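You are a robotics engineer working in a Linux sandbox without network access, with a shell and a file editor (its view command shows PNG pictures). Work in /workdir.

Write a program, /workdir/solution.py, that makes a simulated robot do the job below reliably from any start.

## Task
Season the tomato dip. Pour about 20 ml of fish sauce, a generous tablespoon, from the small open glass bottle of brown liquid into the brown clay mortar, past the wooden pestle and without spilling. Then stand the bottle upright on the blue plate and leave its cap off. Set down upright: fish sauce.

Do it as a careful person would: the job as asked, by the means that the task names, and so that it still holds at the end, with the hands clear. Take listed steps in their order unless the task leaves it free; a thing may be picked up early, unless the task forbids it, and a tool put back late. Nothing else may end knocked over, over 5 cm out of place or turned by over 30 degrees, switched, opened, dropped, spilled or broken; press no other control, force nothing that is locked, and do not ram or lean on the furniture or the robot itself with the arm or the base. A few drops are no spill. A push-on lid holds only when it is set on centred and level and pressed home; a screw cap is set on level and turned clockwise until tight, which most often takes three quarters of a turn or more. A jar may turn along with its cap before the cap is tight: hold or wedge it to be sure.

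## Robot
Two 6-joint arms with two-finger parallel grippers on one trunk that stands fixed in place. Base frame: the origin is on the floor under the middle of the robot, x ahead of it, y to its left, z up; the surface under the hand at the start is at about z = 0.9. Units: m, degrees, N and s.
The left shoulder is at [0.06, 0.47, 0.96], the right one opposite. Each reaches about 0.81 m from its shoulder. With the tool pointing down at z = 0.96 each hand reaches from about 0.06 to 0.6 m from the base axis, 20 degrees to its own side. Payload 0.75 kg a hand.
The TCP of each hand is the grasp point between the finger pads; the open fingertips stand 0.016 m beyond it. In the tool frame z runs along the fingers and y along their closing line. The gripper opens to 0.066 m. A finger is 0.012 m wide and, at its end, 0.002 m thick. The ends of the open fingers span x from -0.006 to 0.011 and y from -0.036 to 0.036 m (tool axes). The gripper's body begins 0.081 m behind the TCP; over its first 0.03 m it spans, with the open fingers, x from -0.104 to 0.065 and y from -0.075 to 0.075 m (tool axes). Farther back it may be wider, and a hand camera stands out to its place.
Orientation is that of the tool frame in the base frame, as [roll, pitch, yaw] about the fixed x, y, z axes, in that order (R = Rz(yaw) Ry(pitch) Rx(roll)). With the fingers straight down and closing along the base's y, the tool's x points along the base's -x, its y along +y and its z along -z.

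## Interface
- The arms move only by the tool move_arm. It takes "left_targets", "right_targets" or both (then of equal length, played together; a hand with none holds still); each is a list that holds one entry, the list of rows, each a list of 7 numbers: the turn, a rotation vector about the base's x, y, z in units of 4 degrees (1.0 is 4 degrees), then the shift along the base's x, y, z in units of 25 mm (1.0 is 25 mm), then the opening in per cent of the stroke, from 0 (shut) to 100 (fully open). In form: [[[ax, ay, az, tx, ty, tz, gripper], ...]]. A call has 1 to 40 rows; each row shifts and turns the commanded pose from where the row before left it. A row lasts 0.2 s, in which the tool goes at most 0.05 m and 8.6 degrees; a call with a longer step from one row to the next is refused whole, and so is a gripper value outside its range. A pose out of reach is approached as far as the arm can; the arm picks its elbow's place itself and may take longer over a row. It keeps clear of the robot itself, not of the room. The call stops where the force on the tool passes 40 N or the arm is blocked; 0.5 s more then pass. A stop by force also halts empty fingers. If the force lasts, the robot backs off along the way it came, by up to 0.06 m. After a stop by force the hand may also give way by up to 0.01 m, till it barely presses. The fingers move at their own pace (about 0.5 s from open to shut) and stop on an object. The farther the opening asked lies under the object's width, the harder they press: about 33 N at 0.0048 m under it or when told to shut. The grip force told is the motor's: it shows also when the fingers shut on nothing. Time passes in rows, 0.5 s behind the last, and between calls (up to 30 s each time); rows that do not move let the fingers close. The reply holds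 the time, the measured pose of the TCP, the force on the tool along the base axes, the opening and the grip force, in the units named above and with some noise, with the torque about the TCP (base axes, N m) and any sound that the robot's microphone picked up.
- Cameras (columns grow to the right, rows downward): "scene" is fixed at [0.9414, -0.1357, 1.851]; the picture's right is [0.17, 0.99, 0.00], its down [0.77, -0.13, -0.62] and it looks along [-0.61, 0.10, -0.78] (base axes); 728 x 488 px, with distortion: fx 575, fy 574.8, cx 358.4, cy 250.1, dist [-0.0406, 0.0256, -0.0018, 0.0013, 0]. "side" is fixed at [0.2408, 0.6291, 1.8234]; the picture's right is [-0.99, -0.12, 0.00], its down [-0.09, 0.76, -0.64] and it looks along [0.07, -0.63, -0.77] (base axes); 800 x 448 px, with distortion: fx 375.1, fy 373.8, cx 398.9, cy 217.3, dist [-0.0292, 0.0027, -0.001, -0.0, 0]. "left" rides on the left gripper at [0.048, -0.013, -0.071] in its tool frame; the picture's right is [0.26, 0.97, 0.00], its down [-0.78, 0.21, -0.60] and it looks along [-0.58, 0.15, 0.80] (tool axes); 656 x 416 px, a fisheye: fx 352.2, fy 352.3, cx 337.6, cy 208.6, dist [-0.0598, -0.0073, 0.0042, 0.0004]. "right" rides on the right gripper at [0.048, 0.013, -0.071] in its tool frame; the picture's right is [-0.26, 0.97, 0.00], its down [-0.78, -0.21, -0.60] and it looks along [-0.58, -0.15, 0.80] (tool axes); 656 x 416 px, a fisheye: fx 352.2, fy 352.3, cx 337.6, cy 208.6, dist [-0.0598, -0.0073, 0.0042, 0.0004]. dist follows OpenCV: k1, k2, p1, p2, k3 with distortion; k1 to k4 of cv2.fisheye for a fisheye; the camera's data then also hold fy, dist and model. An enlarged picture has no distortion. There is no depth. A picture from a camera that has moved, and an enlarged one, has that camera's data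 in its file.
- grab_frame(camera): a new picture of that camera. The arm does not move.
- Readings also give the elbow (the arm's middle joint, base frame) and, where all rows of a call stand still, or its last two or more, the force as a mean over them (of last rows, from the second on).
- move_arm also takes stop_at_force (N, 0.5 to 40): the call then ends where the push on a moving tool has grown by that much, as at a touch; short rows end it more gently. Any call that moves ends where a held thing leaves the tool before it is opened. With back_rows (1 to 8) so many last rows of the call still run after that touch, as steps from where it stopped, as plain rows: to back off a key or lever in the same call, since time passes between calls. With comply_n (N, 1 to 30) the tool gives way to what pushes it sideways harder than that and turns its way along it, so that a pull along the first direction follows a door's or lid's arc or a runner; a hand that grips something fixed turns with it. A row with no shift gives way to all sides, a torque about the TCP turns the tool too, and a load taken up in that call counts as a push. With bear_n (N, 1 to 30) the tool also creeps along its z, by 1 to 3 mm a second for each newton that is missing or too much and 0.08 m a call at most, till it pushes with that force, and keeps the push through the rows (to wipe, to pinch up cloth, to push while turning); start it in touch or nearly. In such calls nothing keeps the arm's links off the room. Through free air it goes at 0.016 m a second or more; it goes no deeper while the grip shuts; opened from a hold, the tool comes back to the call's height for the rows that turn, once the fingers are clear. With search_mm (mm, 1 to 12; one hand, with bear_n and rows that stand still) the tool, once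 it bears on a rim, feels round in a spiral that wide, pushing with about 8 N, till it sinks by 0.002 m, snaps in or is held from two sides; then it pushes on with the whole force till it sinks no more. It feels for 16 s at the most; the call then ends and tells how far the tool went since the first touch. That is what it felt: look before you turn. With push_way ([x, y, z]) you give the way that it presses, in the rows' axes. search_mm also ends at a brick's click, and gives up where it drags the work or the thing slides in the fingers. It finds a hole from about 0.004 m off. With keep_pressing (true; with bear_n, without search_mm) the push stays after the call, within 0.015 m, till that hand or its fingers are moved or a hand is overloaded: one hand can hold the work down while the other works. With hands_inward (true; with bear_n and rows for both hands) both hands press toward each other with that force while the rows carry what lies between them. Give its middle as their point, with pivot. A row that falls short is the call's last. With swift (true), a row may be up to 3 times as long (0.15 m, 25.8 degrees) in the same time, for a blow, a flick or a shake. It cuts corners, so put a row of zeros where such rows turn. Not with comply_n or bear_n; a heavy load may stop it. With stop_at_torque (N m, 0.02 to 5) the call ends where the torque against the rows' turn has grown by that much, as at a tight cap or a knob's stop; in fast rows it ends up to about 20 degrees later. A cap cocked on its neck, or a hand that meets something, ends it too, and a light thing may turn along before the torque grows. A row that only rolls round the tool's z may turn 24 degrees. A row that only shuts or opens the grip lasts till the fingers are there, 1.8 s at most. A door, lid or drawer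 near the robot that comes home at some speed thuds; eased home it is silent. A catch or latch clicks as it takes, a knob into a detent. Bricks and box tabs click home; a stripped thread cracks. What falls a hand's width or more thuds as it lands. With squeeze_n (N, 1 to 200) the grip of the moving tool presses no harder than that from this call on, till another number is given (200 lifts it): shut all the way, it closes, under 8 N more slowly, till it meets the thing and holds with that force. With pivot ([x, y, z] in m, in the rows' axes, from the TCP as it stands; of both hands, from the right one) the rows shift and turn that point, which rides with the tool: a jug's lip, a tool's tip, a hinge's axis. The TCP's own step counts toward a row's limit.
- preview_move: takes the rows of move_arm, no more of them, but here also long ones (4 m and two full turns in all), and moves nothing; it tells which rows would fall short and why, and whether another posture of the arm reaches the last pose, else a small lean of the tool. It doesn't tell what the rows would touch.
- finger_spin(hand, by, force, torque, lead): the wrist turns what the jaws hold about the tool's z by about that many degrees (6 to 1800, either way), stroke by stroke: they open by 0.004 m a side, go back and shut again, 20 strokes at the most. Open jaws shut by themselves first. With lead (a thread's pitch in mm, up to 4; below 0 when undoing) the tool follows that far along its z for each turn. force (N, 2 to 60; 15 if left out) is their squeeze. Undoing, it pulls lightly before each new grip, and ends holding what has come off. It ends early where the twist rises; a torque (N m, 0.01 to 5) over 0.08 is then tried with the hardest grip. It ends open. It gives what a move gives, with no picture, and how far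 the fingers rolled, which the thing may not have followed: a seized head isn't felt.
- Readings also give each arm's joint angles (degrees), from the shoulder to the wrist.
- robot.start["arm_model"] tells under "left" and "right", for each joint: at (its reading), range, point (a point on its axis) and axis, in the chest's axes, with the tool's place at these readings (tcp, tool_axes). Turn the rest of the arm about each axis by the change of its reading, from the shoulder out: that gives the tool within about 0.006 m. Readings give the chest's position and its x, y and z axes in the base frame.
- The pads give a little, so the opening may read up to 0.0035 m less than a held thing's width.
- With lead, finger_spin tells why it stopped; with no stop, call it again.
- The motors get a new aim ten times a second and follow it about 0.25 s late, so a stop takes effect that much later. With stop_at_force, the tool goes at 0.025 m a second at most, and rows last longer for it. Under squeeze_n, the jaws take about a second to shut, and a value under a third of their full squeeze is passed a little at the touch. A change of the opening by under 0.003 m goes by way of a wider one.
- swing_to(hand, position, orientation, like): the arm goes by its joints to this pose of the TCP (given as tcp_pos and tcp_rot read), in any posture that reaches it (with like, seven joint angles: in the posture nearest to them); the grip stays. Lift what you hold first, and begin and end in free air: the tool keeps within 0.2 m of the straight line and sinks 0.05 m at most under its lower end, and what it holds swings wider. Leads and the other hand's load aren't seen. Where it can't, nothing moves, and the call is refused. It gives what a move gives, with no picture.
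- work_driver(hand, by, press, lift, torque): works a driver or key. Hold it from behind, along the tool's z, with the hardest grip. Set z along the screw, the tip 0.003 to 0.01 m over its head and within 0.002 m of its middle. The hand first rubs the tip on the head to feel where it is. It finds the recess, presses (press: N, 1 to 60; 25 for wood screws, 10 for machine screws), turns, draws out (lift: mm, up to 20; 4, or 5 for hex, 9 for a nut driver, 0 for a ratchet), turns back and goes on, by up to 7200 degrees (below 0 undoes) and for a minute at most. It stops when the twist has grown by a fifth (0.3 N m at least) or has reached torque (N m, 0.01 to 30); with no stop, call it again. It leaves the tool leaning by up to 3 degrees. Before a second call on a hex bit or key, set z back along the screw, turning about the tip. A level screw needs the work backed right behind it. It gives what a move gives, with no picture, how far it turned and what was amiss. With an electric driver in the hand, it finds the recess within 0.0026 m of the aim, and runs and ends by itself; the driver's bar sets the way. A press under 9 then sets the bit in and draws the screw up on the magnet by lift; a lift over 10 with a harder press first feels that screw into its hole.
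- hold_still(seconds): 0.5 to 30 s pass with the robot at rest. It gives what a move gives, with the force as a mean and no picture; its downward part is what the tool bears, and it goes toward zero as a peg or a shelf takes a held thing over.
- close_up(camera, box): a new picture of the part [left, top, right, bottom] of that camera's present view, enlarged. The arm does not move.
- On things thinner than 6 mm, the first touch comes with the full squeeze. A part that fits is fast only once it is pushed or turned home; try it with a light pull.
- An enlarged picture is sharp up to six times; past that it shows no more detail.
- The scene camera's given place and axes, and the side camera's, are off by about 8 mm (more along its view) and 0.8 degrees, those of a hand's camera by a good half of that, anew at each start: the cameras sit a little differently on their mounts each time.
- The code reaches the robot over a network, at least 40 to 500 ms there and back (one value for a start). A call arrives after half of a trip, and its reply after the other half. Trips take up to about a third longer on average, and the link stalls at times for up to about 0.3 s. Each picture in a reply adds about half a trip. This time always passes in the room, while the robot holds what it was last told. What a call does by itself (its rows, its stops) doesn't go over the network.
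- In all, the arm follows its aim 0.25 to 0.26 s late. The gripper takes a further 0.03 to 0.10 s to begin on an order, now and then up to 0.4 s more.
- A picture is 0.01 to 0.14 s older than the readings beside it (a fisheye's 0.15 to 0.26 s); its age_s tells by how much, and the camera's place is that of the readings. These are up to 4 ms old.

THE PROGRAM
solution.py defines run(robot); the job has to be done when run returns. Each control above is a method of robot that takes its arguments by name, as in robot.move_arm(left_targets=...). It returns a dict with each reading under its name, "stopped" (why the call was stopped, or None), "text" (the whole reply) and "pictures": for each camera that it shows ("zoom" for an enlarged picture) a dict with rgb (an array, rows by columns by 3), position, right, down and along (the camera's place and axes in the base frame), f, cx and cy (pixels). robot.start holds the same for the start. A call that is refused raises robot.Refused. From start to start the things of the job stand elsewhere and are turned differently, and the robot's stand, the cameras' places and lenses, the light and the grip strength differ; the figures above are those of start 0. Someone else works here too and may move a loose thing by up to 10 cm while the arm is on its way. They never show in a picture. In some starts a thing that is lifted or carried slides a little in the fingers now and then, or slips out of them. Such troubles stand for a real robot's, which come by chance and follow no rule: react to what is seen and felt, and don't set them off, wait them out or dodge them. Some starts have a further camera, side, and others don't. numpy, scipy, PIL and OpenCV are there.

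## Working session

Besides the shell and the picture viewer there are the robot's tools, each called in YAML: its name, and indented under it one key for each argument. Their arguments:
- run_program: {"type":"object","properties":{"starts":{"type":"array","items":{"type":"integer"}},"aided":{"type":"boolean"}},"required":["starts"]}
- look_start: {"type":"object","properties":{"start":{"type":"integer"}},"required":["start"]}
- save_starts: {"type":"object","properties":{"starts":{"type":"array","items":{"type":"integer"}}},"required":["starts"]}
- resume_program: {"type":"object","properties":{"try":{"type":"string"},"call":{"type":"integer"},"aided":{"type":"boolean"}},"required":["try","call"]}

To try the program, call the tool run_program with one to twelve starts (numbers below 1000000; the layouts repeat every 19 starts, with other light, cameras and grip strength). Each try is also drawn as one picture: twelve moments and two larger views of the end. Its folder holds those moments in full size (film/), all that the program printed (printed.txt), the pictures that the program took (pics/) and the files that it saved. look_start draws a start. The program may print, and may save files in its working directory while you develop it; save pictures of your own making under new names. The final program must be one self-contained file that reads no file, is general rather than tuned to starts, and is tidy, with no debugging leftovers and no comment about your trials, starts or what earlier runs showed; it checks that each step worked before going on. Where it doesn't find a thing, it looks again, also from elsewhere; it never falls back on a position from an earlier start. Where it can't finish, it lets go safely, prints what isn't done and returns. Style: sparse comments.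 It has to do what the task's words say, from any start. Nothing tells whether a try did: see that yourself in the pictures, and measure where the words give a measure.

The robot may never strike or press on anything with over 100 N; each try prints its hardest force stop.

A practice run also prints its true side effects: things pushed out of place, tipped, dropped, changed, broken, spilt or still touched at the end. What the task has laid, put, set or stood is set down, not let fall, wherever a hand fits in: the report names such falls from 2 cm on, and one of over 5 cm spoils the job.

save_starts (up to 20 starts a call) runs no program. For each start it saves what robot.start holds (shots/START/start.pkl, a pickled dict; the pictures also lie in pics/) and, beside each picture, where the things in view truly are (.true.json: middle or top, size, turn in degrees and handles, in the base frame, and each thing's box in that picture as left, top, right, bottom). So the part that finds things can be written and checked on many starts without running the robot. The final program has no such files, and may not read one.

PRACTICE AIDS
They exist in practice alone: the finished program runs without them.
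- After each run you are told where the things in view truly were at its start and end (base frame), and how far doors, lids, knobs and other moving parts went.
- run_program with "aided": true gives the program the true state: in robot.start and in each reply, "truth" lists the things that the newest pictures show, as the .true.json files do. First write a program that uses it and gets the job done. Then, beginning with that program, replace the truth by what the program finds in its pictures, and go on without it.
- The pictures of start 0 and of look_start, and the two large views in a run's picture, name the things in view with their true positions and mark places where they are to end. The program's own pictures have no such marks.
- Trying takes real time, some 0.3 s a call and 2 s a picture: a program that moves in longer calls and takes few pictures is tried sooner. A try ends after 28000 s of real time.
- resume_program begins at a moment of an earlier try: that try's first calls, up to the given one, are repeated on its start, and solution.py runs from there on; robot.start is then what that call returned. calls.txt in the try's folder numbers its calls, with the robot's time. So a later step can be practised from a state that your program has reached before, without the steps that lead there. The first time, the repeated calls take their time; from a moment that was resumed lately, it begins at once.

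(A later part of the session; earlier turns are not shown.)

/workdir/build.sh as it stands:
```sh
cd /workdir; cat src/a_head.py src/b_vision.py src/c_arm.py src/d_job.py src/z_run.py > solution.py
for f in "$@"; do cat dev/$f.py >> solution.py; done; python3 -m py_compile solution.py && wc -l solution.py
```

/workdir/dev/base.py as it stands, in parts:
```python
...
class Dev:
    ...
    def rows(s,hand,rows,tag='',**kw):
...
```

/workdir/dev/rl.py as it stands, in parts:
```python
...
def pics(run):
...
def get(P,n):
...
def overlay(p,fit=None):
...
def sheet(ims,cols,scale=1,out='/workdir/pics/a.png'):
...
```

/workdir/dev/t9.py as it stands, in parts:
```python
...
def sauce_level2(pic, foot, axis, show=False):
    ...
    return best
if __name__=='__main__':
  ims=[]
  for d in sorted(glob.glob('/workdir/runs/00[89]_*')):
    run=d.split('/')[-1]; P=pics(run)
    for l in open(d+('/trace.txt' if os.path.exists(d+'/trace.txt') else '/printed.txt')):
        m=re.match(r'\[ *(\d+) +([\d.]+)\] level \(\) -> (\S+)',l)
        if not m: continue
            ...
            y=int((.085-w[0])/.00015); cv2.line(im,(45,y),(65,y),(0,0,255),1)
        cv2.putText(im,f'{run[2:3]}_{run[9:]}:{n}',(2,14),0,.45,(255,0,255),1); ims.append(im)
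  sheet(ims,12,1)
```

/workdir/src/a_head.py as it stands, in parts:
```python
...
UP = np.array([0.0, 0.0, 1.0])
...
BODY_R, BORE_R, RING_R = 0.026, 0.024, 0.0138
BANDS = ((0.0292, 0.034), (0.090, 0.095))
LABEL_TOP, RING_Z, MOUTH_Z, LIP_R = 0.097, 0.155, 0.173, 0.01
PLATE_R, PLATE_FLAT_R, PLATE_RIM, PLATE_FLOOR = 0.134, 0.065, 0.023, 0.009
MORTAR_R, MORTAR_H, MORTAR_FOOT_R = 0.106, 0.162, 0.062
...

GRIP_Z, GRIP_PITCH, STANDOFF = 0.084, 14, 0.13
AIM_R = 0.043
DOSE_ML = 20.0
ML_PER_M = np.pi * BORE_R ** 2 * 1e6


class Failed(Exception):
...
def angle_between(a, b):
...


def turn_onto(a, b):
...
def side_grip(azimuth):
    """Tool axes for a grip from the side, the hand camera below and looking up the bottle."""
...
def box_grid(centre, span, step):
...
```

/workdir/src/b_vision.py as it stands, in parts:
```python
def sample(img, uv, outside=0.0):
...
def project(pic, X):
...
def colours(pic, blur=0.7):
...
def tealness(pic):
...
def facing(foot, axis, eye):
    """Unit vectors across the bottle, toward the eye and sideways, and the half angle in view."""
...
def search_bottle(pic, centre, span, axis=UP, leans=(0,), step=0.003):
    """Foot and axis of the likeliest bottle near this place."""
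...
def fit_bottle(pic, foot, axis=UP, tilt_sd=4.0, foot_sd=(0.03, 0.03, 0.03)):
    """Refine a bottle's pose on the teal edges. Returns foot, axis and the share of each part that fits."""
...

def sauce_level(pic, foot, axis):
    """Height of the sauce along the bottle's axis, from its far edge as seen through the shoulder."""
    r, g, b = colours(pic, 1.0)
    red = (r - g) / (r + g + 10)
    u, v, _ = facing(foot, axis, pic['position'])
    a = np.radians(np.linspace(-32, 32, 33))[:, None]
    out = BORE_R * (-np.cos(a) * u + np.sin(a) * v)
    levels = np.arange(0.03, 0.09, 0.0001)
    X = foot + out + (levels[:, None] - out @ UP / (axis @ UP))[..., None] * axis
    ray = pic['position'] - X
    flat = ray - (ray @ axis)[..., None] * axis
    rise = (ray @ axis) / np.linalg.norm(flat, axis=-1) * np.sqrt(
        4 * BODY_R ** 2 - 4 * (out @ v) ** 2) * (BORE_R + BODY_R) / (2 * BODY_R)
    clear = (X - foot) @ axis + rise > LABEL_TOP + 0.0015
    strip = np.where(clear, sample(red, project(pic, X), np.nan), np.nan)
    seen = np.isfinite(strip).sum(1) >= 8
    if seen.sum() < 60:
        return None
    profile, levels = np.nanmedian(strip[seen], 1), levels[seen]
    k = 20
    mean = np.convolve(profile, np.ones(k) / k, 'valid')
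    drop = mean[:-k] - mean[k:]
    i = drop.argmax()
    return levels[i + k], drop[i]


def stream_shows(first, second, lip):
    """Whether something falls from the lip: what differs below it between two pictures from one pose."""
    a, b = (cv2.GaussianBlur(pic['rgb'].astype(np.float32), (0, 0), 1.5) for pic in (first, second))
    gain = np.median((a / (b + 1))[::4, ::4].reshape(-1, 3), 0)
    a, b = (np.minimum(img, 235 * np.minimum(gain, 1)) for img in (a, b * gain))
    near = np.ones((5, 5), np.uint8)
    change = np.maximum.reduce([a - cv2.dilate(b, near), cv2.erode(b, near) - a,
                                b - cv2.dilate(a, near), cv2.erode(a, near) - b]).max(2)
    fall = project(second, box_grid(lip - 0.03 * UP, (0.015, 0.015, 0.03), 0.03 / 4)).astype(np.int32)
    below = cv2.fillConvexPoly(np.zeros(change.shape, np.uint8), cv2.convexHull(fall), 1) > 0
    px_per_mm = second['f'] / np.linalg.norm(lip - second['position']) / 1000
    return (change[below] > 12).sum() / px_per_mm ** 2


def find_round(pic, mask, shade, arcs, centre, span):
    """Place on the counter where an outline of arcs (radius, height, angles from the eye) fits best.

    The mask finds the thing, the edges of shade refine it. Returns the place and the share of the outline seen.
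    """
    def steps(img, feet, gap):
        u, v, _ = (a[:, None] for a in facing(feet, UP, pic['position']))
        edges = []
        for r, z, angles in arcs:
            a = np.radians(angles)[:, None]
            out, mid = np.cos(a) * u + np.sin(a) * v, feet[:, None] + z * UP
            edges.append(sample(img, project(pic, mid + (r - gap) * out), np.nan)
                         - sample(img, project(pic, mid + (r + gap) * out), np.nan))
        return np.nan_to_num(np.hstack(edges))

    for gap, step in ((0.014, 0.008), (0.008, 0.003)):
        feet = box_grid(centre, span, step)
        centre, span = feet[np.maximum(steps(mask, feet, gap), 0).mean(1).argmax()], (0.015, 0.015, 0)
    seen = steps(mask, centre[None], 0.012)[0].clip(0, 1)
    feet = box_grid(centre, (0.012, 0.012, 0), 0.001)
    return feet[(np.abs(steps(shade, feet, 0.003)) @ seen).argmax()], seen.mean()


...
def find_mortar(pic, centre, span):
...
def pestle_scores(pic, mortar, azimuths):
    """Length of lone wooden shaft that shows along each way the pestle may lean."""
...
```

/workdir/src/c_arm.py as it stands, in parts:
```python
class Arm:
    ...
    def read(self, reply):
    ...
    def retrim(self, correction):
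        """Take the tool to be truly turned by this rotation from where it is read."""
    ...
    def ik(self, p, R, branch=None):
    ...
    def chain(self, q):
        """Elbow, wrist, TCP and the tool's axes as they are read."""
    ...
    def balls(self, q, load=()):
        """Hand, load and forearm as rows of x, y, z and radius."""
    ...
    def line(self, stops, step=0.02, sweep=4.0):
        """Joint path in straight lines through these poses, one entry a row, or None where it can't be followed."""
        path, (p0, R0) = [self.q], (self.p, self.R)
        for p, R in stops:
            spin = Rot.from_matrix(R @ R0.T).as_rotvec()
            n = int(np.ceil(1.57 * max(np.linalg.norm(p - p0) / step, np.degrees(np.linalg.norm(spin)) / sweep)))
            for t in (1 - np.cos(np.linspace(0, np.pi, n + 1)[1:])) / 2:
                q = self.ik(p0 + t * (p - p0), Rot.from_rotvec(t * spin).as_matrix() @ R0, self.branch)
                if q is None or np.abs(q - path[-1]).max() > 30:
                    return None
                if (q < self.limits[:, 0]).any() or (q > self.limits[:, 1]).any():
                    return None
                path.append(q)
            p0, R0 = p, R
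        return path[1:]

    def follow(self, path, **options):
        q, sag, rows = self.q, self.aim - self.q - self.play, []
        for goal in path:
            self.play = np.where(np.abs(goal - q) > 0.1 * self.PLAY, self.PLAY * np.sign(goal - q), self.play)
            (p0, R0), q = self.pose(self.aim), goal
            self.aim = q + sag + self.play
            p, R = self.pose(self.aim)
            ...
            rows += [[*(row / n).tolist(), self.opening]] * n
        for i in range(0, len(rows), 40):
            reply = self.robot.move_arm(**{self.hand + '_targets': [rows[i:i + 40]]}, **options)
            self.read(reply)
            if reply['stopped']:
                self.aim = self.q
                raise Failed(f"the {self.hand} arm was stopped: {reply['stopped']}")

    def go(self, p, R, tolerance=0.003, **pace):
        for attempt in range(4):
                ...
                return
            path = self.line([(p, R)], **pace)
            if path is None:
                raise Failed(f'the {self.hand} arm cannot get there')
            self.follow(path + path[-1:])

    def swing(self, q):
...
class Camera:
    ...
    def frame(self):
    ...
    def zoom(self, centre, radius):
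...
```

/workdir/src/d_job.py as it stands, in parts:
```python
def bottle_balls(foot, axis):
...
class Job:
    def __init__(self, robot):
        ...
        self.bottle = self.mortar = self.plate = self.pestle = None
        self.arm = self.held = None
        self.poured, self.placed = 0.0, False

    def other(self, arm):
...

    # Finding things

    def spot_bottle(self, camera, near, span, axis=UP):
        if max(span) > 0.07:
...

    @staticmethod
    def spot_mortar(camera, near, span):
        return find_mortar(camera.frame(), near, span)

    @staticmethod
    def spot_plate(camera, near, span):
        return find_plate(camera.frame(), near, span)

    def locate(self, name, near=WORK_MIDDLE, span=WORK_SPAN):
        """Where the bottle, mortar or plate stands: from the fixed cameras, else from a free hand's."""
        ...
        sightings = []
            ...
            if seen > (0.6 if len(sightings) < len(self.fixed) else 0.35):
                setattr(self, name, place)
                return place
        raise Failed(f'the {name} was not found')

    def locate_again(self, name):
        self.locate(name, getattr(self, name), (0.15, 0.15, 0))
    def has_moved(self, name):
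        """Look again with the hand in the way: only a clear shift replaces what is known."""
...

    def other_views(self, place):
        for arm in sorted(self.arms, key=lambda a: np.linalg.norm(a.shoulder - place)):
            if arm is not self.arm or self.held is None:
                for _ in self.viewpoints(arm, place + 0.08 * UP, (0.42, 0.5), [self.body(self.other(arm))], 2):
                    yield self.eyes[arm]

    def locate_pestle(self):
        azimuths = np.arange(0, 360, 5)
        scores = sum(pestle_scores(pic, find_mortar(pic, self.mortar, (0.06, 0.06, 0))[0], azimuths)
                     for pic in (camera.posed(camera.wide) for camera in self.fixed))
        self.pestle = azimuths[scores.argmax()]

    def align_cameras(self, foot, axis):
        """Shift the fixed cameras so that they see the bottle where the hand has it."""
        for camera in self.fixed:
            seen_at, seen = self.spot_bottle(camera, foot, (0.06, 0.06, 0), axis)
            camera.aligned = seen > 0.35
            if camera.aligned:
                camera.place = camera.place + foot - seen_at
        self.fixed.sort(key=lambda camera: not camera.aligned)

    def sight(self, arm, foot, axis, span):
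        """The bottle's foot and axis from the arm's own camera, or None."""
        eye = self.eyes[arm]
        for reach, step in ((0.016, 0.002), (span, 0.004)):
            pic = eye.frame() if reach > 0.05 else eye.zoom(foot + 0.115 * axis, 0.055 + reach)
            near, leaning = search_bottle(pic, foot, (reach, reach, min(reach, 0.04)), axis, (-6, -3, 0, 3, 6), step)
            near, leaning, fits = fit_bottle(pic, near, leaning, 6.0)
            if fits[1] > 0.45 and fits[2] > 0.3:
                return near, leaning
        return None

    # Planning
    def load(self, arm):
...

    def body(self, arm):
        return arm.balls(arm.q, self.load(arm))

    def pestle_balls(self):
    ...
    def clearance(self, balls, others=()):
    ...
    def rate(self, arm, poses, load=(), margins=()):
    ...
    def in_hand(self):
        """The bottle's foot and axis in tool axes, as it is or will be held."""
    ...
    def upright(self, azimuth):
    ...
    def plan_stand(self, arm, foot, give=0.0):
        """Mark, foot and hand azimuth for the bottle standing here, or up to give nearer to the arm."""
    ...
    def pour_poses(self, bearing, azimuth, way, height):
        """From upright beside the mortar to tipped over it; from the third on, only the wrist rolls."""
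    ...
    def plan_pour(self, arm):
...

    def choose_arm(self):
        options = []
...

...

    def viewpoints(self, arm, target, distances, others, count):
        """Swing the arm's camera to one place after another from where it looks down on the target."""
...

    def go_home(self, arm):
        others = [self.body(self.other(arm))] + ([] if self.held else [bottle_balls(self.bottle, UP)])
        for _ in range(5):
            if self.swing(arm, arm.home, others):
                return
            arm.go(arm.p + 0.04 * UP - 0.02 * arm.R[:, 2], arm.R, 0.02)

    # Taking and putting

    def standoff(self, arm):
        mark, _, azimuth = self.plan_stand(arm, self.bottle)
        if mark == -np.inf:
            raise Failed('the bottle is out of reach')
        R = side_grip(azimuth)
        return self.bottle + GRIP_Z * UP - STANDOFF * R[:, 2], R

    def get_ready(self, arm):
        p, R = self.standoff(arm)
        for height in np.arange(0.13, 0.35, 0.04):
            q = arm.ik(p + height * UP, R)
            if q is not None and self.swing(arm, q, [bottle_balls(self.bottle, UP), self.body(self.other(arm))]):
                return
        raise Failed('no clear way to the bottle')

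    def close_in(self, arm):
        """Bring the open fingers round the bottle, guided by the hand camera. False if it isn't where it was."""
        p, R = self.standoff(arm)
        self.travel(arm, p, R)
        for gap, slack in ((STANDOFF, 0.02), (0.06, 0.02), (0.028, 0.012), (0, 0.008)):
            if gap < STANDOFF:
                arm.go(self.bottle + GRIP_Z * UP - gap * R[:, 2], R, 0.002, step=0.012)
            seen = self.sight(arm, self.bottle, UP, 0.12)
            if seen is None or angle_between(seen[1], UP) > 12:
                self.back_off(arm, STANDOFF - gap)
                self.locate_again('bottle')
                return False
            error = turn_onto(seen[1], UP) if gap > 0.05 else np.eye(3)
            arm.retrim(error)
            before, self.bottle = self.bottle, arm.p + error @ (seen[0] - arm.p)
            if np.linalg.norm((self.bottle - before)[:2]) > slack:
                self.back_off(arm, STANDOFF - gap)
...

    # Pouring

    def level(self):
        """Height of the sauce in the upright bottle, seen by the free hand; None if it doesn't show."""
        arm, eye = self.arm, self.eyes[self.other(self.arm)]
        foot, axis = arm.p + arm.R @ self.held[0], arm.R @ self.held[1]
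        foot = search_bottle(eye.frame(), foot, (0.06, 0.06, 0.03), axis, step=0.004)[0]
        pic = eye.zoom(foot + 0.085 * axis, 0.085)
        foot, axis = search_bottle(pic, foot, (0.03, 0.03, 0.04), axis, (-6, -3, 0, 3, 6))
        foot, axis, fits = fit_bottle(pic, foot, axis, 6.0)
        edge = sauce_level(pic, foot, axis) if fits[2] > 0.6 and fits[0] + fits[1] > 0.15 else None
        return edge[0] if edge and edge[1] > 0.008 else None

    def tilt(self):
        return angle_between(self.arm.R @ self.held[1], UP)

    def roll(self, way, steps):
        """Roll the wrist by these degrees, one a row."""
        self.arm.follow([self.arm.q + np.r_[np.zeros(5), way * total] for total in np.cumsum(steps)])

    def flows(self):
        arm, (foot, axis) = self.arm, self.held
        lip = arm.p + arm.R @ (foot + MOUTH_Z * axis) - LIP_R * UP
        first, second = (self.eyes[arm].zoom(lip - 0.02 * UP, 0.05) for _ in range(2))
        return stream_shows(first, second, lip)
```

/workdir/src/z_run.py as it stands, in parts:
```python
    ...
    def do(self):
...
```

```bash
cd /workdir && cat > dev/t12.py <<'EOF'
exec(open('/workdir/dev/rl.py').read().split("if __name__")[0])
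np.set_printoptions(precision=2)
ims=[]
for a in sys.argv[1:]:
  run,ns=a.split(':'); P=pics(run)
  for n in map(int,ns.split(',')):
    p=get(P,n); foot,axis,q=p['fit']; t=tealness(p)
    u,v,h=facing(foot,axis,p['position']); an=h*np.linspace(-.7,.7,9)[:,None]
    c=sample(p['rgb'].astype(np.float32)/np.float32(p['white']),project(p,foot+BODY_R*(np.cos(an)*u+np.sin(an)*v)+.0925*axis))
    print(a,n,p['white'],np.median(c,0),q)
    ims+=[overlay(p),cv2.cvtColor((t*255).astype(np.uint8),cv2.COLOR_GRAY2RGB)]
sheet(ims,4,.6)
EOF
python3 dev/t12.py 9_start26:158,42,45 9_start6:12,44 9_start19:33
```

```text
9_start26:158,42,45 158 [1.01 0.99 0.99] [42.61 76.97 92.14] [0.39 0.44 0.5 ]
9_start26:158,42,45 42 [1.01 0.99 0.99] [19.85 40.24 45.37] [0.   0.53 0.57]
9_start26:158,42,45 45 [1.01 0.99 1.  ] [59.06 57.77 56.59] [0.17 0.11 0.96]
9_start6:12,44 12 [1.05 0.99 0.96] [31.13 68.37 76.91] [0.   0.67 0.  ]
9_start6:12,44 44 [1.05 0.99 0.96] [13.74 35.62 41.49] [0.   0.69 0.54]
9_start19:33 33 [0.95 1.   1.05] [12.34 39.96 48.09] [0.06 0.83 0.61]
```

View /workdir/pics/a.png

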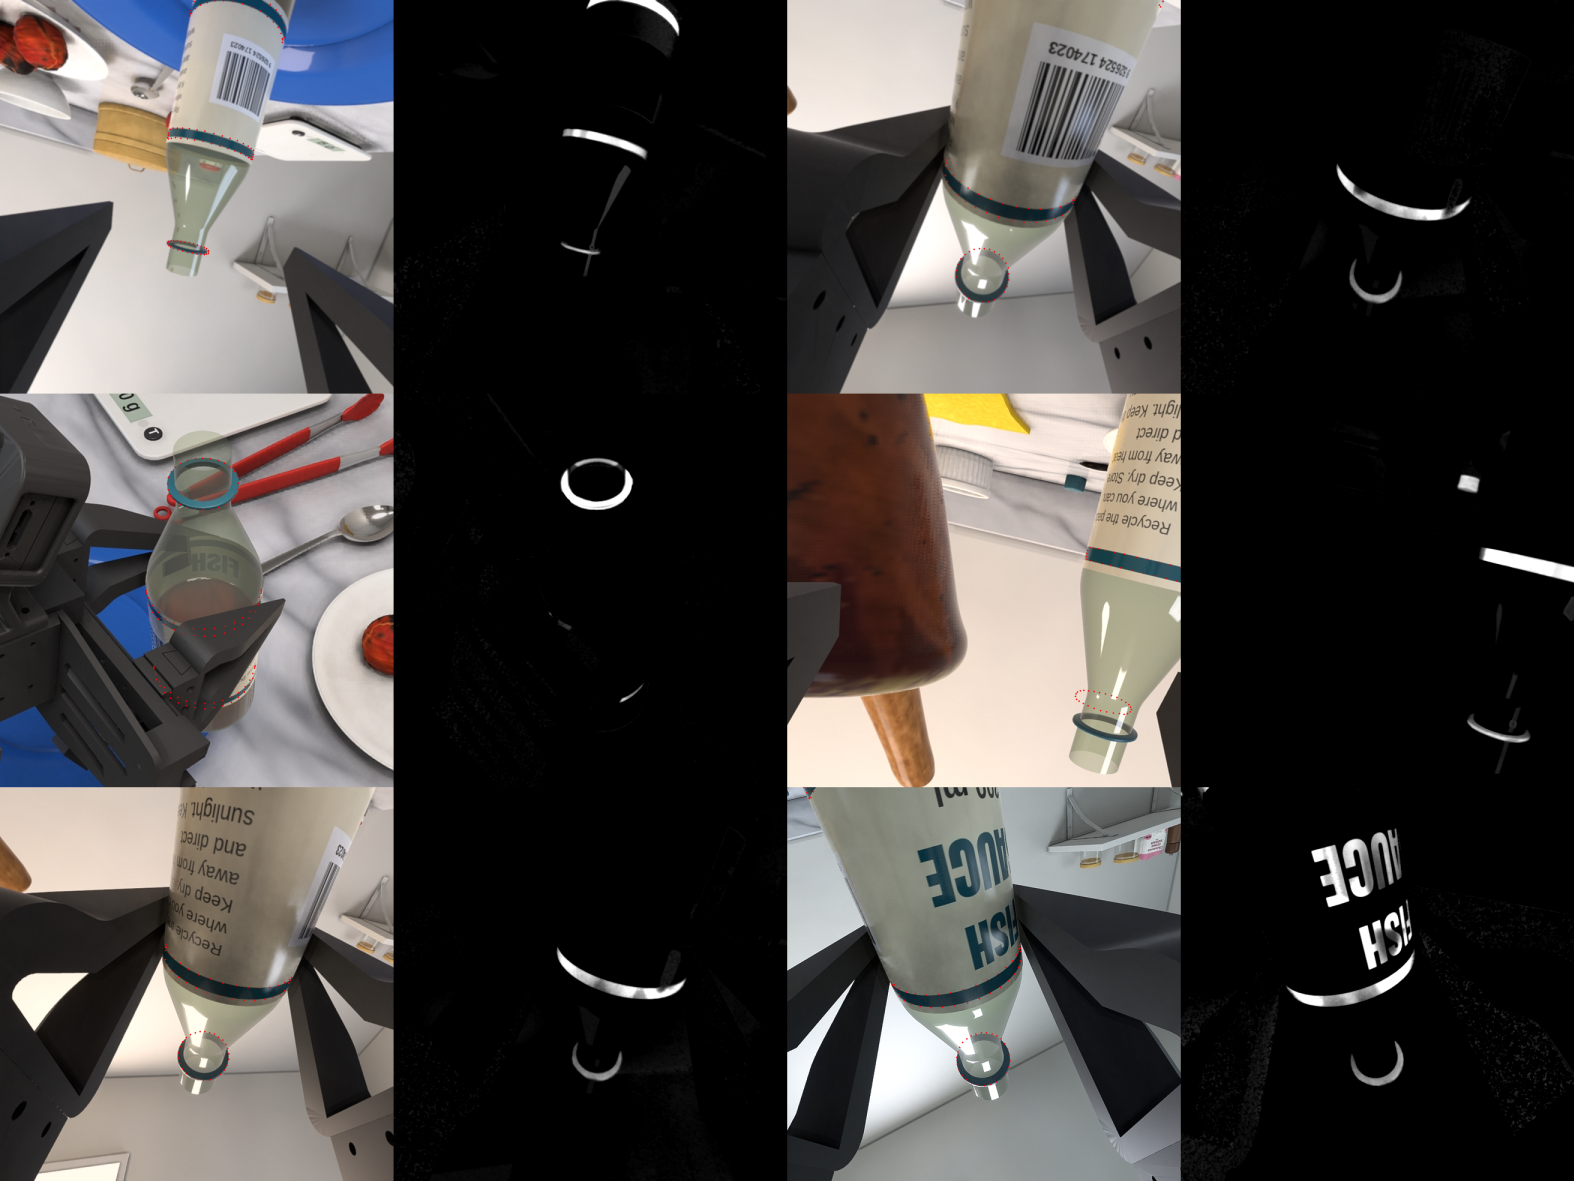

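```bash
cd /workdir && cat > dev/t13.py <<'EOF'
exec(open('/workdir/dev/t9.py').read().split("if __name__=='__main__'")[0])
def far_band(pic, foot, axis):
    r, g, b = colours(pic, 1.0)
    u, v, _ = facing(foot, axis, pic['position'])
    a = np.radians(np.linspace(-32, 32, 33))[:, None]
    out = BODY_R * (-np.cos(a) * u + np.sin(a) * v)
    shifts = np.arange(-0.006, 0.006, 0.0001)
    def at(z): return sample(np.log(r+10), project(pic, foot + out + (z + shifts)[:, None, None] * axis))
    lo, hi = BANDS[1]
    c = np.median(at(lo - 0.0005) - at(lo + 0.0005), 1) + np.median(at(hi + 0.0005) - at(hi - 0.0005), 1)
    w = np.maximum(c - 0.8 * c.max(), 0)
    return w @ shifts / w.sum(), c.max()
ims=[]
for d in sorted(glob.glob('/workdir/runs/00[89]_*')):
    run=d.split('/')[-1]; P=pics(run)
    for l in open(d+('/trace.txt' if os.path.exists(d+'/trace.txt') else '/printed.txt')):
        m=re.match(r'\[ *(\d+) +([\d.]+)\] level \(\) -> (\S+)',l)
        if not m: continue
        n=int(m[1]); p=get(P,n); foot,axis,q=p['fit']
        w=sauce_level2(p,foot,axis); s,c=far_band(p,foot,axis)
        print(run,n,f'{w[0]*1e3:.1f} shift {s*1e3:.2f} c {c:.2f} -> {(w[0]-s)*1e3:.1f}',q.round(1),axis.round(3))
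        u,v,_=facing(foot,axis,p['position'])
        an=np.radians(np.linspace(-50,50,110))[:,None]; out=BODY_R*(-np.cos(an)*u+np.sin(an)*v)
        zs=np.arange(0.105,0.08,-0.00015)
        im=sample(p['rgb'],project(p,foot+out+zs[:,None,None]*axis)).astype(np.float32)
        im=np.clip((im-im.mean())*2.5+128,0,255).astype(np.uint8)
        for z in BANDS[1]:
            y=int((.105-z-s)/.00015); cv2.line(im,(45,y),(65,y),(255,0,0),1)
        cv2.putText(im,f'{run[2:3]}_{run[9:]}:{n}',(2,14),0,.45,(255,0,255),1); ims.append(im)
sheet(ims,10,1)
EOF
python3 dev/t13.py
```

```text
008_start17 42 71.2 shift 0.24 c 0.24 -> 71.0 [0.5 0.2 1. ] [0.019 0.074 0.997]
008_start17 45 72.0 shift -0.16 c 0.26 -> 72.2 [0.6 0.6 1. ] [0.017 0.067 0.998]
008_start17 87 68.5 shift -0.22 c 0.26 -> 68.7 [0.6 0.6 1. ] [0.012 0.07  0.997]
008_start17 113 67.1 shift -0.13 c 0.27 -> 67.2 [0.6 0.6 1. ] [0.011 0.07  0.997]
008_start6 67 69.9 shift 0.90 c 0.18 -> 69.0 [0.2 0.1 1. ] [0.046 0.006 0.999]
008_start6 88 69.7 shift 0.83 c 0.18 -> 68.9 [0.1 0.1 1. ] [ 0.056 -0.003  0.998]
009_start1 45 69.1 shift 0.02 c 0.24 -> 69.1 [0.5 0.1 1. ] [-0.073 -0.09   0.993]
009_start1 86 61.8 shift 0.03 c 0.23 -> 61.8 [0.5 0.1 1. ] [-0.085 -0.109  0.99 ]
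009_start1 106 58.1 shift 0.07 c 0.23 -> 58.0 [0.5 0.1 1. ] [-0.08  -0.109  0.991]
009_start1 134 52.2 shift 0.07 c 0.24 -> 52.1 [0.5 0.1 1. ] [-0.08  -0.097  0.992]
009_start12 72 71.4 shift 1.25 c 0.21 -> 70.2 [0.5 0.1 1. ] [-0.034  0.006  0.999]
009_start12 99 71.1 shift 0.07 c 0.21 -> 71.0 [0.4 0.1 1. ] [-0.034  0.009  0.999]
009_start12 130 62.7 shift 0.18 c 0.20 -> 62.5 [0.5 0.  1. ] [-0.034 -0.01   0.999]
009_start12 149 63.0 shift 0.20 c 0.18 -> 62.8 [0.6 0.  1. ] [-0.027  0.017  0.999]
009_start19 36 69.3 shift -0.27 c 0.30 -> 69.6 [0.6 0.6 1. ] [ 0.002 -0.043  0.999]
009_start19 73 59.4 shift -0.28 c 0.29 -> 59.7 [0.6 0.6 1. ] [ 0.009 -0.041  0.999]
009_start19 98 54.5 shift -0.21 c 0.30 -> 54.7 [0.6 0.6 1. ] [ 0.013 -0.049  0.999]
009_start19 125 49.9 shift -0.22 c 0.29 -> 50.1 [0.6 0.6 1. ] [ 0.014 -0.039  0.999]
009_start2 43 69.6 shift 0.08 c 0.21 -> 69.5 [0.6 0.1 1. ] [-0.01  -0.026  1.   ]
009_start2 85 62.1 shift 0.04 c 0.23 -> 62.1 [0.6 0.2 1. ] [-0.014 -0.035  0.999]
009_start2 109 59.3 shift 0.01 c 0.22 -> 59.3 [0.6 0.2 1. ] [-0.023 -0.03   0.999]
009_start2 138 54.7 shift 0.05 c 0.21 -> 54.7 [0.6 0.2 1. ] [-0.019 -0.022  1.   ]
009_start26 45 70.7 shift 0.96 c 0.20 -> 69.7 [0.2 0.1 1. ] [0.008 0.033 0.999]
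009_start26 81 67.5 shift 0.82 c 0.19 -> 66.7 [0.2 0.1 0.9] [-0.015  0.019  1.   ]
009_start26 104 62.9 shift 0.78 c 0.15 -> 62.1 [0.2 0.  0.9] [-0.013  0.029  1.   ]
009_start26 138 56.2 shift 0.75 c 0.12 -> 55.4 [0.2 0.  0.9] [-0.117  0.018  0.993]
009_start6 47 69.7 shift 0.82 c 0.18 -> 68.9 [0.1 0.1 1. ] [0.048 0.004 0.999]
009_start6 85 62.0 shift 1.03 c 0.18 -> 61.0 [0.1 0.1 1. ] [0.059 0.004 0.998]
009_start6 112 54.9 shift 0.95 c 0.19 -> 53.9 [0.1 0.1 1. ] [ 0.056 -0.004  0.998]
009_start6 129 51.9 shift 0.84 c 0.19 -> 51.1 [0.1 0.1 1. ] [0.052 0.006 0.999]
```

View /workdir/pics/a.png

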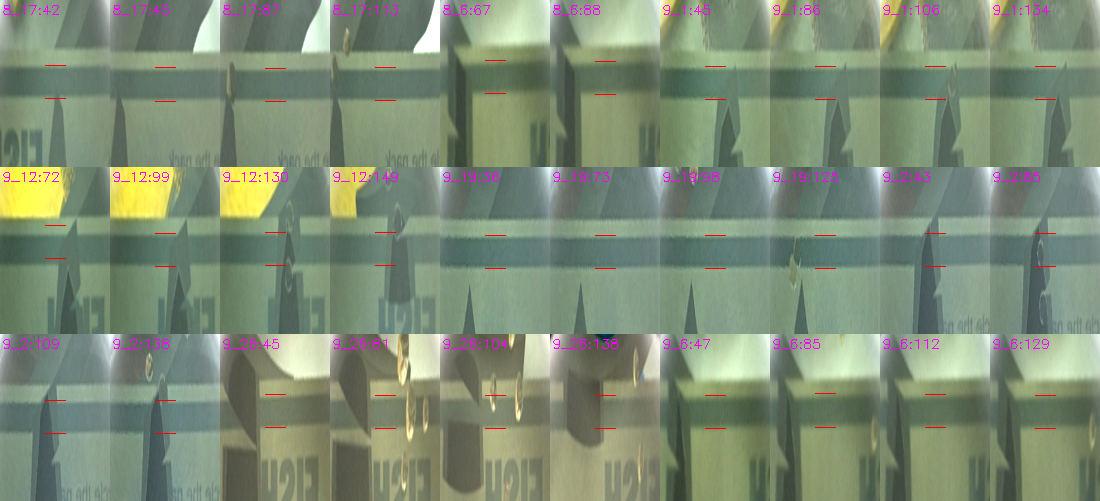

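```bash
cd /workdir && mkdir -p old && cp -r src old/src_009 && python3 - <<'EOF'
import re
def sub(path, old, new):
    s=open(path).read(); assert s.count(old)==1,(path,old[:50],s.count(old)); open(path,'w').write(s.replace(old,new))
def between(path, a, b, new):
    s=open(path).read(); i=s.index(a); j=s.index(b,i) if b else len(s); open(path,'w').write(s[:i]+new+s[j:])

sub('src/a_head.py','''GRIP_Z, GRIP_PITCH, STANDOFF = 0.084, 14, 0.13
AIM_R = 0.043
DOSE_ML = 20.0
ML_PER_M = np.pi * BORE_R ** 2 * 1e6
''','''GRIP_Z, GRIP_PITCH, STANDOFF = 0.08, 14, 0.13
AIM_R = 0.043
DOSE_ML, SHORT_ML = 20.0, 1.7
ML_PER_M = np.pi * BORE_R ** 2 * 1e6
# The sauce reaches the lip at this tilt, less one degree for so many ml in the bottle.
LAST_DROP_TILT, ML_PER_DEGREE = 96.0, 10.0
''')

between('src/b_vision.py','def sauce_level','def find_round','''def sauce_level(pic, foot, axis):
    """Height of the sauce along the bottle's axis and how sharp its edge is, seen on the far wall through the shoulder."""
    r, g, _ = colours(pic, 1.0)
    red = (r - g) / (r + g + 10)
    u, v, _ = facing(foot, axis, pic['position'])
    a = np.radians(np.linspace(-32, 32, 33))
    wall = BORE_R * (np.outer(np.sin(a), v) - np.outer(np.cos(a), u))
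    edges, k = [(0.0, 0.0)], 12
    for slope in np.radians(np.arange(-10, 11, 2)):
        levels = np.arange(0.088, 0.03, -0.0001)
        z = levels[:, None] - wall @ UP / (axis @ UP) + slope * (wall @ v)
        X = foot + wall + z[..., None] * axis
        ray = pic['position'] - X
        climb = (ray @ axis) / np.linalg.norm(np.cross(ray, axis), axis=-1)
        over_label = z + climb * (BORE_R + BODY_R) * np.cos(a) > LABEL_TOP + 0.0015
        strip = np.where(over_label, sample(red, project(pic, X), np.nan), np.nan)
        seen = np.isfinite(strip).sum(1) >= 8
        if seen.sum() > 150:
            strip, levels = strip[seen], levels[seen]
            wet = np.nanmean(np.clip((strip - np.nanmedian(strip[:100]) - 0.008) / 0.016, 0, 1), 1)
            mean = np.convolve(wet, np.ones(k) / k, 'valid')
            rise = mean[k:] - mean[:-k]
            edges.append((levels[rise.argmax() + k], rise.max()))
    return max(edges, key=lambda edge: edge[1])


def stream_area(first, second, lip):
    """Area in mm² that differs below the lip between two pictures from one pose: the falling sauce."""
    a, b = (cv2.GaussianBlur(pic['rgb'].astype(np.float32), (0, 0), 1.5) for pic in (first, second))
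    gain = np.median((a / (b + 1))[::4, ::4].reshape(-1, 3), 0)
    a, b = (np.minimum(img, 235 * np.minimum(gain, 1)) for img in (a, b * gain))
    near = np.ones((5, 5), np.uint8)
    change = np.maximum.reduce([a - cv2.dilate(b, near), cv2.erode(b, near) - a,
                                b - cv2.dilate(a, near), cv2.erode(a, near) - b]).max(2)
    fall = project(second, box_grid(lip - 0.036 * UP, (0.014, 0.014, 0.028), 0.014)).astype(np.int32)
    below = cv2.fillConvexPoly(np.zeros(change.shape, np.uint8), cv2.convexHull(fall), 1) > 0
    px_per_mm = second['f'] / np.linalg.norm(lip - second['position']) / 1000
    return (change[below] > 12).sum() / px_per_mm ** 2


''')

sub('src/c_arm.py','''            self.read(reply)
            if reply['stopped']:
                self.aim = self.q
                raise Failed(f"the {self.hand} arm was stopped: {reply['stopped']}")

    def go(''','''            self.arrive(reply)

    def arrive(self, reply):
        self.read(reply)
        if reply['stopped']:
            self.aim, self.play = self.q, np.zeros(6)
            raise Failed(f"the {self.hand} arm was stopped: {reply['stopped']}")

    def move(self, *stops, **pace):
        path = self.line(stops, **pace)
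        if path is None:
            raise Failed(f'the {self.hand} arm cannot get there')
        self.follow(path + path[-1:])

    def go(''')
sub('src/c_arm.py','''            reply = self.robot.move_arm(**{self.hand + '_targets': [rows[i:i + 40]]}, **options)
            self.arrive(reply)
''','''            self.arrive(self.robot.move_arm(**{self.hand + '_targets': [rows[i:i + 40]]}))
''')
sub('src/c_arm.py','def follow(self, path, **options):','def follow(self, path):')
sub('src/c_arm.py','''            path = self.line([(p, R)], **pace)
            if path is None:
                raise Failed(f'the {self.hand} arm cannot get there')
            self.follow(path + path[-1:])
''','''            self.move((p, R), **pace)
''')
sub('src/c_arm.py','''        self.read(reply)
        if reply['stopped']:
            self.aim = self.q
            raise Failed(f"the {self.hand} arm was stopped: {reply['stopped']}")

    def grip''','''        self.arrive(reply)

    def at_home(self):
        return np.abs(self.q - self.home).max() < 5

    def grip''')
sub('src/c_arm.py',"n = int(np.ceil(1.57 * max(np.linalg.norm(p - p0) / step, np.degrees(np.linalg.norm(spin)) / sweep)))","n = 1 + int(1.57 * max(np.linalg.norm(p - p0) / step, np.degrees(np.linalg.norm(spin)) / sweep))")

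J='src/d_job.py'
sub(J,'''        self.arm = self.held = None
        self.poured, self.placed = 0.0, False
''','''        self.pestle_votes = 0
        self.arm = self.held = self.taken_from = None
        self.full = self.onset = None
        self.poured = 0.0
''')
sub(J,'''    # Finding things
''','''    def dosed(self):
        return self.poured > DOSE_ML - SHORT_ML

    # Finding things
''')
sub(J,'''                setattr(self, name, place)
                return place
''','''                setattr(self, name, place)
                if camera.arm:
                    self.go_home(camera.arm)
                return
''')
between(J,'    def other_views','    def sight','''    def other_views(self, place):
        for arm in sorted(self.arms, key=lambda a: np.linalg.norm(a.shoulder - place)):
            if not self.load(arm):
                self.go_home(arm)
                for _ in self.viewpoints(arm, place + 0.08 * UP, (0.42, 0.5), self.obstacles(arm), 2):
                    yield self.eyes[arm]
                self.go_home(arm)

    def locate_pestle(self):
        azimuths = np.arange(0, 360, 5)
        for pic in (camera.frame() for camera in self.fixed):
            self.pestle_votes += pestle_scores(pic, find_mortar(pic, self.mortar, (0.06, 0.06, 0))[0], azimuths)
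        self.pestle = azimuths[self.pestle_votes.argmax()]

    def survey(self):
        self.locate('mortar')
        self.locate_pestle()
        self.locate('plate')
        self.locate('bottle')

    def align_cameras(self):
        """Shift the fixed cameras so that they see the standing bottle where the hand finds it."""
        self.counter, blind = self.bottle[2], []
        for camera in self.fixed:
            foot, seen = self.spot_bottle(camera, self.bottle, (0.06, 0.06, 0))
            if seen > 0.35:
                camera.place = camera.place + self.bottle - foot
            else:
                blind.append(camera)
        self.fixed.sort(key=lambda camera: camera in blind)

''')
between(J,'    def spot_bottle','    @staticmethod','''    @staticmethod
    def spot_bottle(camera, near, span):
        if max(span) > 0.07:
            near, span = search_bottle(camera.frame(), near, span)[0], (0.015, 0.015, 0)
        pic = camera.zoom(near + 0.09 * UP, 0.1 + max(span))
        foot, _, fits = fit_bottle(pic, *search_bottle(pic, near, span, step=0.002), 1.0, (0.01, 0.01, 0.0003))
        return foot, max(fits[2], fits.mean()) * (fits[2] > 0.3)

''')
sub(J,"            if fits[1] > 0.45 and fits[2] > 0.3:","            if fits[1] > 0.4 and fits[2] > 0.3:")
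sub(J,'''    def body(self, arm):
        return arm.balls(arm.q, self.load(arm))
''','''    def obstacles(self, arm):
        """The other arm, and the bottle where it stands."""
        other, stands = self.other(arm), self.bottle is not None and not self.held
        return [other.balls(other.q, self.load(other))] + [bottle_balls(self.bottle, UP) for _ in range(stands)]
''')
between(J,'    def choose_arm','    def viewpoints','''    def plan_plate(self, arm):
        return self.plan_stand(arm, self.plate + PLATE_FLOOR * UP, PLATE_FLAT_R - BODY_R - 0.009)

    def plan_aside(self):
        """Foot and hand azimuth on the counter, as near as can be to where the bottle was taken from."""
        spots = box_grid(self.taken_from, (0.08, 0.08, 0), 0.02)
        spots = spots[np.linalg.norm(spots - self.taken_from, axis=1).argsort()]
        for arms in (self.arms if self.dosed() else [self.arm], [self.arm]):
            for foot in spots:
                clear = (np.linalg.norm((foot - self.plate)[:2]) > PLATE_R + BODY_R + 0.01
                         and np.linalg.norm((foot - self.mortar)[:2]) > MORTAR_R + BODY_R + 0.01)
                if clear and all(self.plan_stand(arm, foot)[0] > 0 for arm in arms):
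                    return self.plan_stand(self.arm, foot)[1:]
        raise Failed('no free place for the bottle')

    def choose_arm(self):
        """The arm for what is left to do. One that pours but can't reach the plate hands on by way of the counter."""
        options = []
        for arm, branch in itertools.product(self.arms, (1, -1)):
            arm.work_branch = branch
            to_bottle, to_plate = self.plan_stand(arm, self.bottle)[0], self.plan_plate(arm)[0]
            marks = [to_plate, to_plate] if self.dosed() else [self.plan_pour(arm)[0], max(to_plate, -1)]
            options.append((np.minimum([to_bottle, *marks], 1.2) @ [1, 2, 1], arm, branch))
        mark, arm, arm.work_branch = max(options, key=lambda option: option[0])
        if mark == -np.inf:
            raise Failed('no arm reaches both the bottle and its goal')
        return arm

    # Moving

    def swing(self, arm, q, others):
        """Go by the joints if the way is clear."""
        gaps = [self.clearance(arm.balls(step), others) for step in np.linspace(arm.q, q, 25)]
        if min(gaps) < min(0.04, gaps[0] - 0.002, gaps[-1] - 0.002):
            return False
        try:
            arm.swing(q)
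        except self.robot.Refused:
            return False
        return True

    def travel(self, arm, p, R):
        """Go straight if the way is clear, else over the top."""
        self.go_home(self.other(arm))
        others, top = self.obstacles(arm), max(arm.p[2], p[2])
        overs = [[(np.r_[arm.p[:2], z], arm.R), (np.r_[p[:2], z], R)] for z in top + np.arange(0, 0.26, 0.05)]
        for via in [[], overs[0][:1]] + overs:
            path = arm.line(via + [(p, R)])
            if path is not None:
                gaps = [self.clearance(arm.balls(q, self.load(arm)), others) for q in [arm.q] + path]
                if min(gaps) > min(0.02, gaps[0] - 0.004, gaps[-1] - 0.004):
                    arm.follow(path)
                    return arm.go(p, R)
        raise Failed('no clear way for the hand')

''')
between(J,'    def go_home',None,'''    def go_home(self, arm):
        for _ in range(6):
            if arm.at_home() or self.swing(arm, arm.home, self.obstacles(arm)):
                return
            arm.move((arm.p + 0.04 * UP - 0.02 * arm.R[:, 2], arm.R))

    def back_off(self, arm, distance):
        if distance:
            arm.move((arm.p - distance * arm.R[:, 2], arm.R), step=0.012)

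    # Taking and putting

    def standoff(self, arm):
        mark, _, azimuth = self.plan_stand(arm, self.bottle)
        if mark == -np.inf:
            raise Failed('the bottle is out of reach')
        R = side_grip(azimuth)
        return self.bottle + GRIP_Z * UP - STANDOFF * R[:, 2], R

    def get_ready(self, arm):
        p, R = self.standoff(arm)
        for height in np.arange(0.13, 0.35, 0.04):
            q = arm.ik(p + height * UP, R)
            if q is not None and self.swing(arm, q, self.obstacles(arm)):
                return
        raise Failed('no clear way to the bottle')

    def close_in(self, arm):
        """Bring the open fingers round the bottle, guided by the hand camera. False if it isn't where it was."""
        p, R = self.standoff(arm)
        self.travel(arm, p, R)
        for gap, slack in ((STANDOFF, 0.02), (0.06, 0.02), (0.028, 0.012), (0, 0.008)):
            if gap < STANDOFF:
                arm.go(self.bottle + GRIP_Z * UP - gap * R[:, 2], R, 0.002, step=0.012)
            seen = self.sight(arm, self.bottle, UP, 0.12)
            if seen is None or angle_between(seen[1], UP) > 12:
                self.back_off(arm, STANDOFF - gap)
                self.locate_again('bottle')
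                return False
            error = turn_onto(seen[1], UP) if gap > 0.05 else np.eye(3)
            arm.retrim(error)
            before, self.bottle = self.bottle, arm.p + error @ (seen[0] - arm.p)
            if np.linalg.norm((self.bottle - before)[:2]) > slack:
                self.back_off(arm, STANDOFF - gap)
                self.align_cameras()
                self.locate_again('mortar')
                return False
        return True

    def measure_hold(self):
        """Find how the bottle sits in the fingers, by their opening and the hand camera. True if it sits well."""
        arm, (foot, axis) = self.arm, self.in_hand()
        if arm.width < 0.012:
            self.held = None
            return False
        if arm.width < 0.04:
            foot = foot - (foot @ axis + np.interp(arm.width, (0.02, 0.04), (0.14, 0.11))) * axis
        seen = self.sight(arm, arm.p + arm.R @ foot, arm.R @ axis, 0.04)
        foot, axis = self.held = ((seen[0] - arm.p) @ arm.R, seen[1] @ arm.R) if seen else (foot, axis)
        height, outward = -foot @ axis, (foot - (foot @ axis) * axis)[2]
        return abs(height - GRIP_Z) < 0.016 and -0.03 < outward < 0.007 and angle_between(axis, side_grip(0)[2]) < 12

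    def pick(self, arm):
        self.arm = arm
        self.get_ready(arm)
        for _ in range(6):
            self.locate_again('bottle')
            if self.close_in(arm) or self.close_in(arm):
                self.align_cameras()
                self.taken_from, height = self.bottle, arm.p[2]
                arm.grip(0)
                self.held = self.in_hand()
                arm.move((arm.p + 0.035 * UP, arm.R), step=0.008)
                if self.measure_hold():
                    return
                self.lower(np.r_[arm.p[:2], height], arm.R)
                self.release()
        raise Failed('the bottle could not be picked up')

    def lower(self, p, R):
        """Go down toward p. True once the hand no longer follows because the bottle stands."""
        arm, shortfall = self.arm, 0.0
        while arm.p[2] > p[2]:
            height = arm.p[2]
            arm.move((np.r_[p[:2], height - 0.004], R), step=0.003)
            shortfall = max(0.0, shortfall + 0.003 - (height - arm.p[2]))
            if shortfall > 0.005:
                return True
        return False

    def release(self):
        arm = self.arm
        if self.held:
            self.bottle = arm.p + arm.R @ self.held[0]
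            arm.move((arm.p + 0.002 * UP, arm.R))
        arm.grip(100)
        self.held = None
        self.back_off(arm, STANDOFF)

    def hover(self, foot, azimuth):
        R = self.upright(azimuth)
        self.travel(self.arm, foot + 0.035 * UP - R @ self.held[0], R)
        self.measure_hold()
        if not self.held:
            raise Failed('the bottle slipped out')

    def set_down(self, foot, azimuth):
        R = self.upright(azimuth)
        p = foot - R @ self.held[0]
        self.arm.go(p + 0.018 * UP, R, 0.002, step=0.006)
        if not self.lower(p - 0.025 * UP, R):
            raise Failed('the bottle met no support')
        self.release()

    def stand_on_plate(self):
        for _ in range(4):
            self.locate_again('plate')
            mark, foot, azimuth = self.plan_plate(self.arm)
            if mark == -np.inf:
                raise Failed(f'the {self.arm.hand} arm does not reach the plate')
            self.hover(foot, azimuth)
            if not self.has_moved('plate'):
                return self.set_down(foot, azimuth)
        raise Failed('the plate keeps moving')

    def withdraw(self):
        """Stand what is held on the counter, and take both hands home."""
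        if self.held:
            self.measure_hold()
        if self.held:
            self.level_off()
            self.has_moved('mortar')
            self.has_moved('plate')
            place = self.plan_aside()
            self.hover(*place)
            self.set_down(*place)
        for arm in self.arms:
            if arm.opening < 100:
                arm.grip(100)
            self.go_home(arm)

''')
open('src/z_run.py','w').write('''    # Pouring

    def read_level(self):
        """Height of the sauce in the upright bottle as the free hand's camera sees it now, or None."""
        arm, eye = self.arm, self.eyes[self.other(self.arm)]
        foot, axis = arm.p + arm.R @ self.held[0], arm.R @ self.held[1]
        foot = search_bottle(eye.frame(), foot, (0.06, 0.06, 0.03), axis, step=0.004)[0]
        pic = eye.zoom(foot + 0.085 * axis, 0.085)
        foot, axis = search_bottle(pic, foot, (0.03, 0.03, 0.04), axis, (-6, -3, 0, 3, 6))
        foot, axis, fits = fit_bottle(pic, foot, axis, 6.0)
        level, sharpness = sauce_level(pic, foot, axis)
        return level if fits[2] > 0.6 and fits[0] + fits[1] > 0.15 and sharpness > 0.35 else None

    def measure_dose(self, poses):
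        """Replace the estimate of what is poured by the fall of the level, if that shows from some place."""
        arm, free = self.arm, self.other(self.arm)
        sweep = np.vstack([arm.balls(arm.ik(*pose), self.load(arm)) for pose in poses])
        target = arm.p + arm.R @ (self.held[0] + 0.075 * self.held[1])
        views = self.viewpoints(free, target, (0.26, 0.32, 0.38), [sweep], 4)
        for _ in views if free.at_home() else itertools.chain([None], views):
            level = self.read_level()
            if level:
                self.full = self.full or level * ML_PER_M + self.poured
                self.poured = self.full - level * ML_PER_M
                return
        print('The level does not show; going by the pouring time.')

    def tilt(self):
        return angle_between(self.arm.R @ self.held[1], UP)

    def roll(self, steps):
        """Tip the bottle farther by these degrees, one a row, with the wrist alone."""
        arm = self.arm
        way = np.sign(np.cross(UP, arm.R @ self.held[1]) @ arm.R[:, 2])
        arm.follow([arm.q + np.r_[np.zeros(5), way * total] for total in np.cumsum(steps)])

    def level_off(self):
        if self.tilt() > 75:
            self.roll([-5] * 5)

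    def stream(self):
        arm, (foot, axis) = self.arm, self.held
        lip = arm.p + arm.R @ (foot + MOUTH_Z * axis) - LIP_R * UP
        return stream_area(*(self.eyes[arm].zoom(lip - 0.02 * UP, 0.05) for _ in range(2)), lip)

    def trickle(self):
        """Tip till the sauce starts, go on for most of what is missing, and tip back."""
        if self.onset is None:
            self.onset = LAST_DROP_TILT - (self.full or LABEL_TOP * ML_PER_M) / ML_PER_DEGREE
        begin = self.onset + self.poured / ML_PER_DEGREE - 2
        for _ in range(2):
            rest = begin - self.tilt()
            if rest > 0.4:
                self.roll(np.diff(rest * (1 - np.cos(np.linspace(0, np.pi, 3 + int(rest)))) / 2))
        area = self.stream()
        for _ in range(10):
            if area > 12:
                break
            self.roll([0.25, 0.25])
            area = self.stream()
        self.onset = self.tilt() - self.poured / ML_PER_DEGREE
        more = max(DOSE_ML - self.poured - 3 - area / 60, 0) * (area > 12)
        self.poured += (0.75 * more + 2.5) * (area > 12)
        farther = [min(0.07 * more, 0.8)] * 2 + [0] * int(0.9 * more) if more > 1 else []
        self.roll(farther + [-4, -6, -6, -4] + [0] * 6)

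    def pour(self, poses):
        """From beside the mortar over it and back. False if the mortar turned out to have moved."""
        arm = self.arm
        arm.move(*poses[1:3], sweep=5)
        arm.go(*poses[2])
        in_place = not self.has_moved('mortar')
        if in_place:
            self.trickle()
        arm.move(poses[1], poses[0], sweep=5)
        return in_place

    def carry_to_mortar(self):
        for _ in range(4):
            self.locate_again('mortar')
            mark, plan = self.plan_pour(self.arm)
            if mark == -np.inf:
                raise Failed(f'the {self.arm.hand} arm does not reach the mortar')
            self.travel(self.arm, *self.pour_poses(*plan)[0])
            if not self.has_moved('mortar'):
                return plan
        raise Failed('the mortar keeps moving')

    def dose(self):
        """Pour in portions, reading the level after each."""
        plan = self.carry_to_mortar()
        for _ in range(10):
            if not self.measure_hold():
                raise Failed('the bottle slid in the fingers')
            poses = self.pour_poses(*plan)
            if self.rate(self.arm, poses, self.load(self.arm)) == -np.inf:
                plan = self.carry_to_mortar()
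                continue
            self.arm.go(*poses[0])
            self.robot.hold_still(seconds=1.5)
            self.measure_dose(poses)
            if self.dosed():
                return
            if self.has_moved('mortar') or not self.pour(poses):
                self.locate_pestle()
                plan = self.carry_to_mortar()
        raise Failed('too little sauce comes out')

    def attempt(self):
        """Do what is left of the job."""
        self.survey()
        self.pick(self.choose_arm())
        if not self.measured_enough:
            self.dose()
        self.stand_on_plate()
        self.withdraw()
        self.locate_again('plate')
        self.locate_again('bottle')
        if np.linalg.norm((self.bottle - self.plate)[:2]) > PLATE_FLAT_R:
            raise Failed('the bottle stands off the middle of the plate')


def run(robot):
    job, troubles = Job(robot), (Failed, robot.Refused)
    for _ in range(6):
        try:
            job.attempt()
            print(f'Poured {job.poured:.1f} ml; the bottle stands on the plate.')
            return
        except troubles as trouble:
            print(f'Trouble: {trouble}.')
        try:
            job.withdraw()
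        except troubles as trouble:
            print(f'Could not put the bottle down and withdraw: {trouble}.')
            break
    if not job.dosed():
        print(f'Not done: {job.poured:.0f} of {DOSE_ML:.0f} ml are poured.')
    print('Not done: the bottle is not seen standing on the plate.')
''')
EOF
grep -n "self.body\|measured_enough" src/*.py
```

```text
src/z_run.py:113:        if not self.measured_enough:
```

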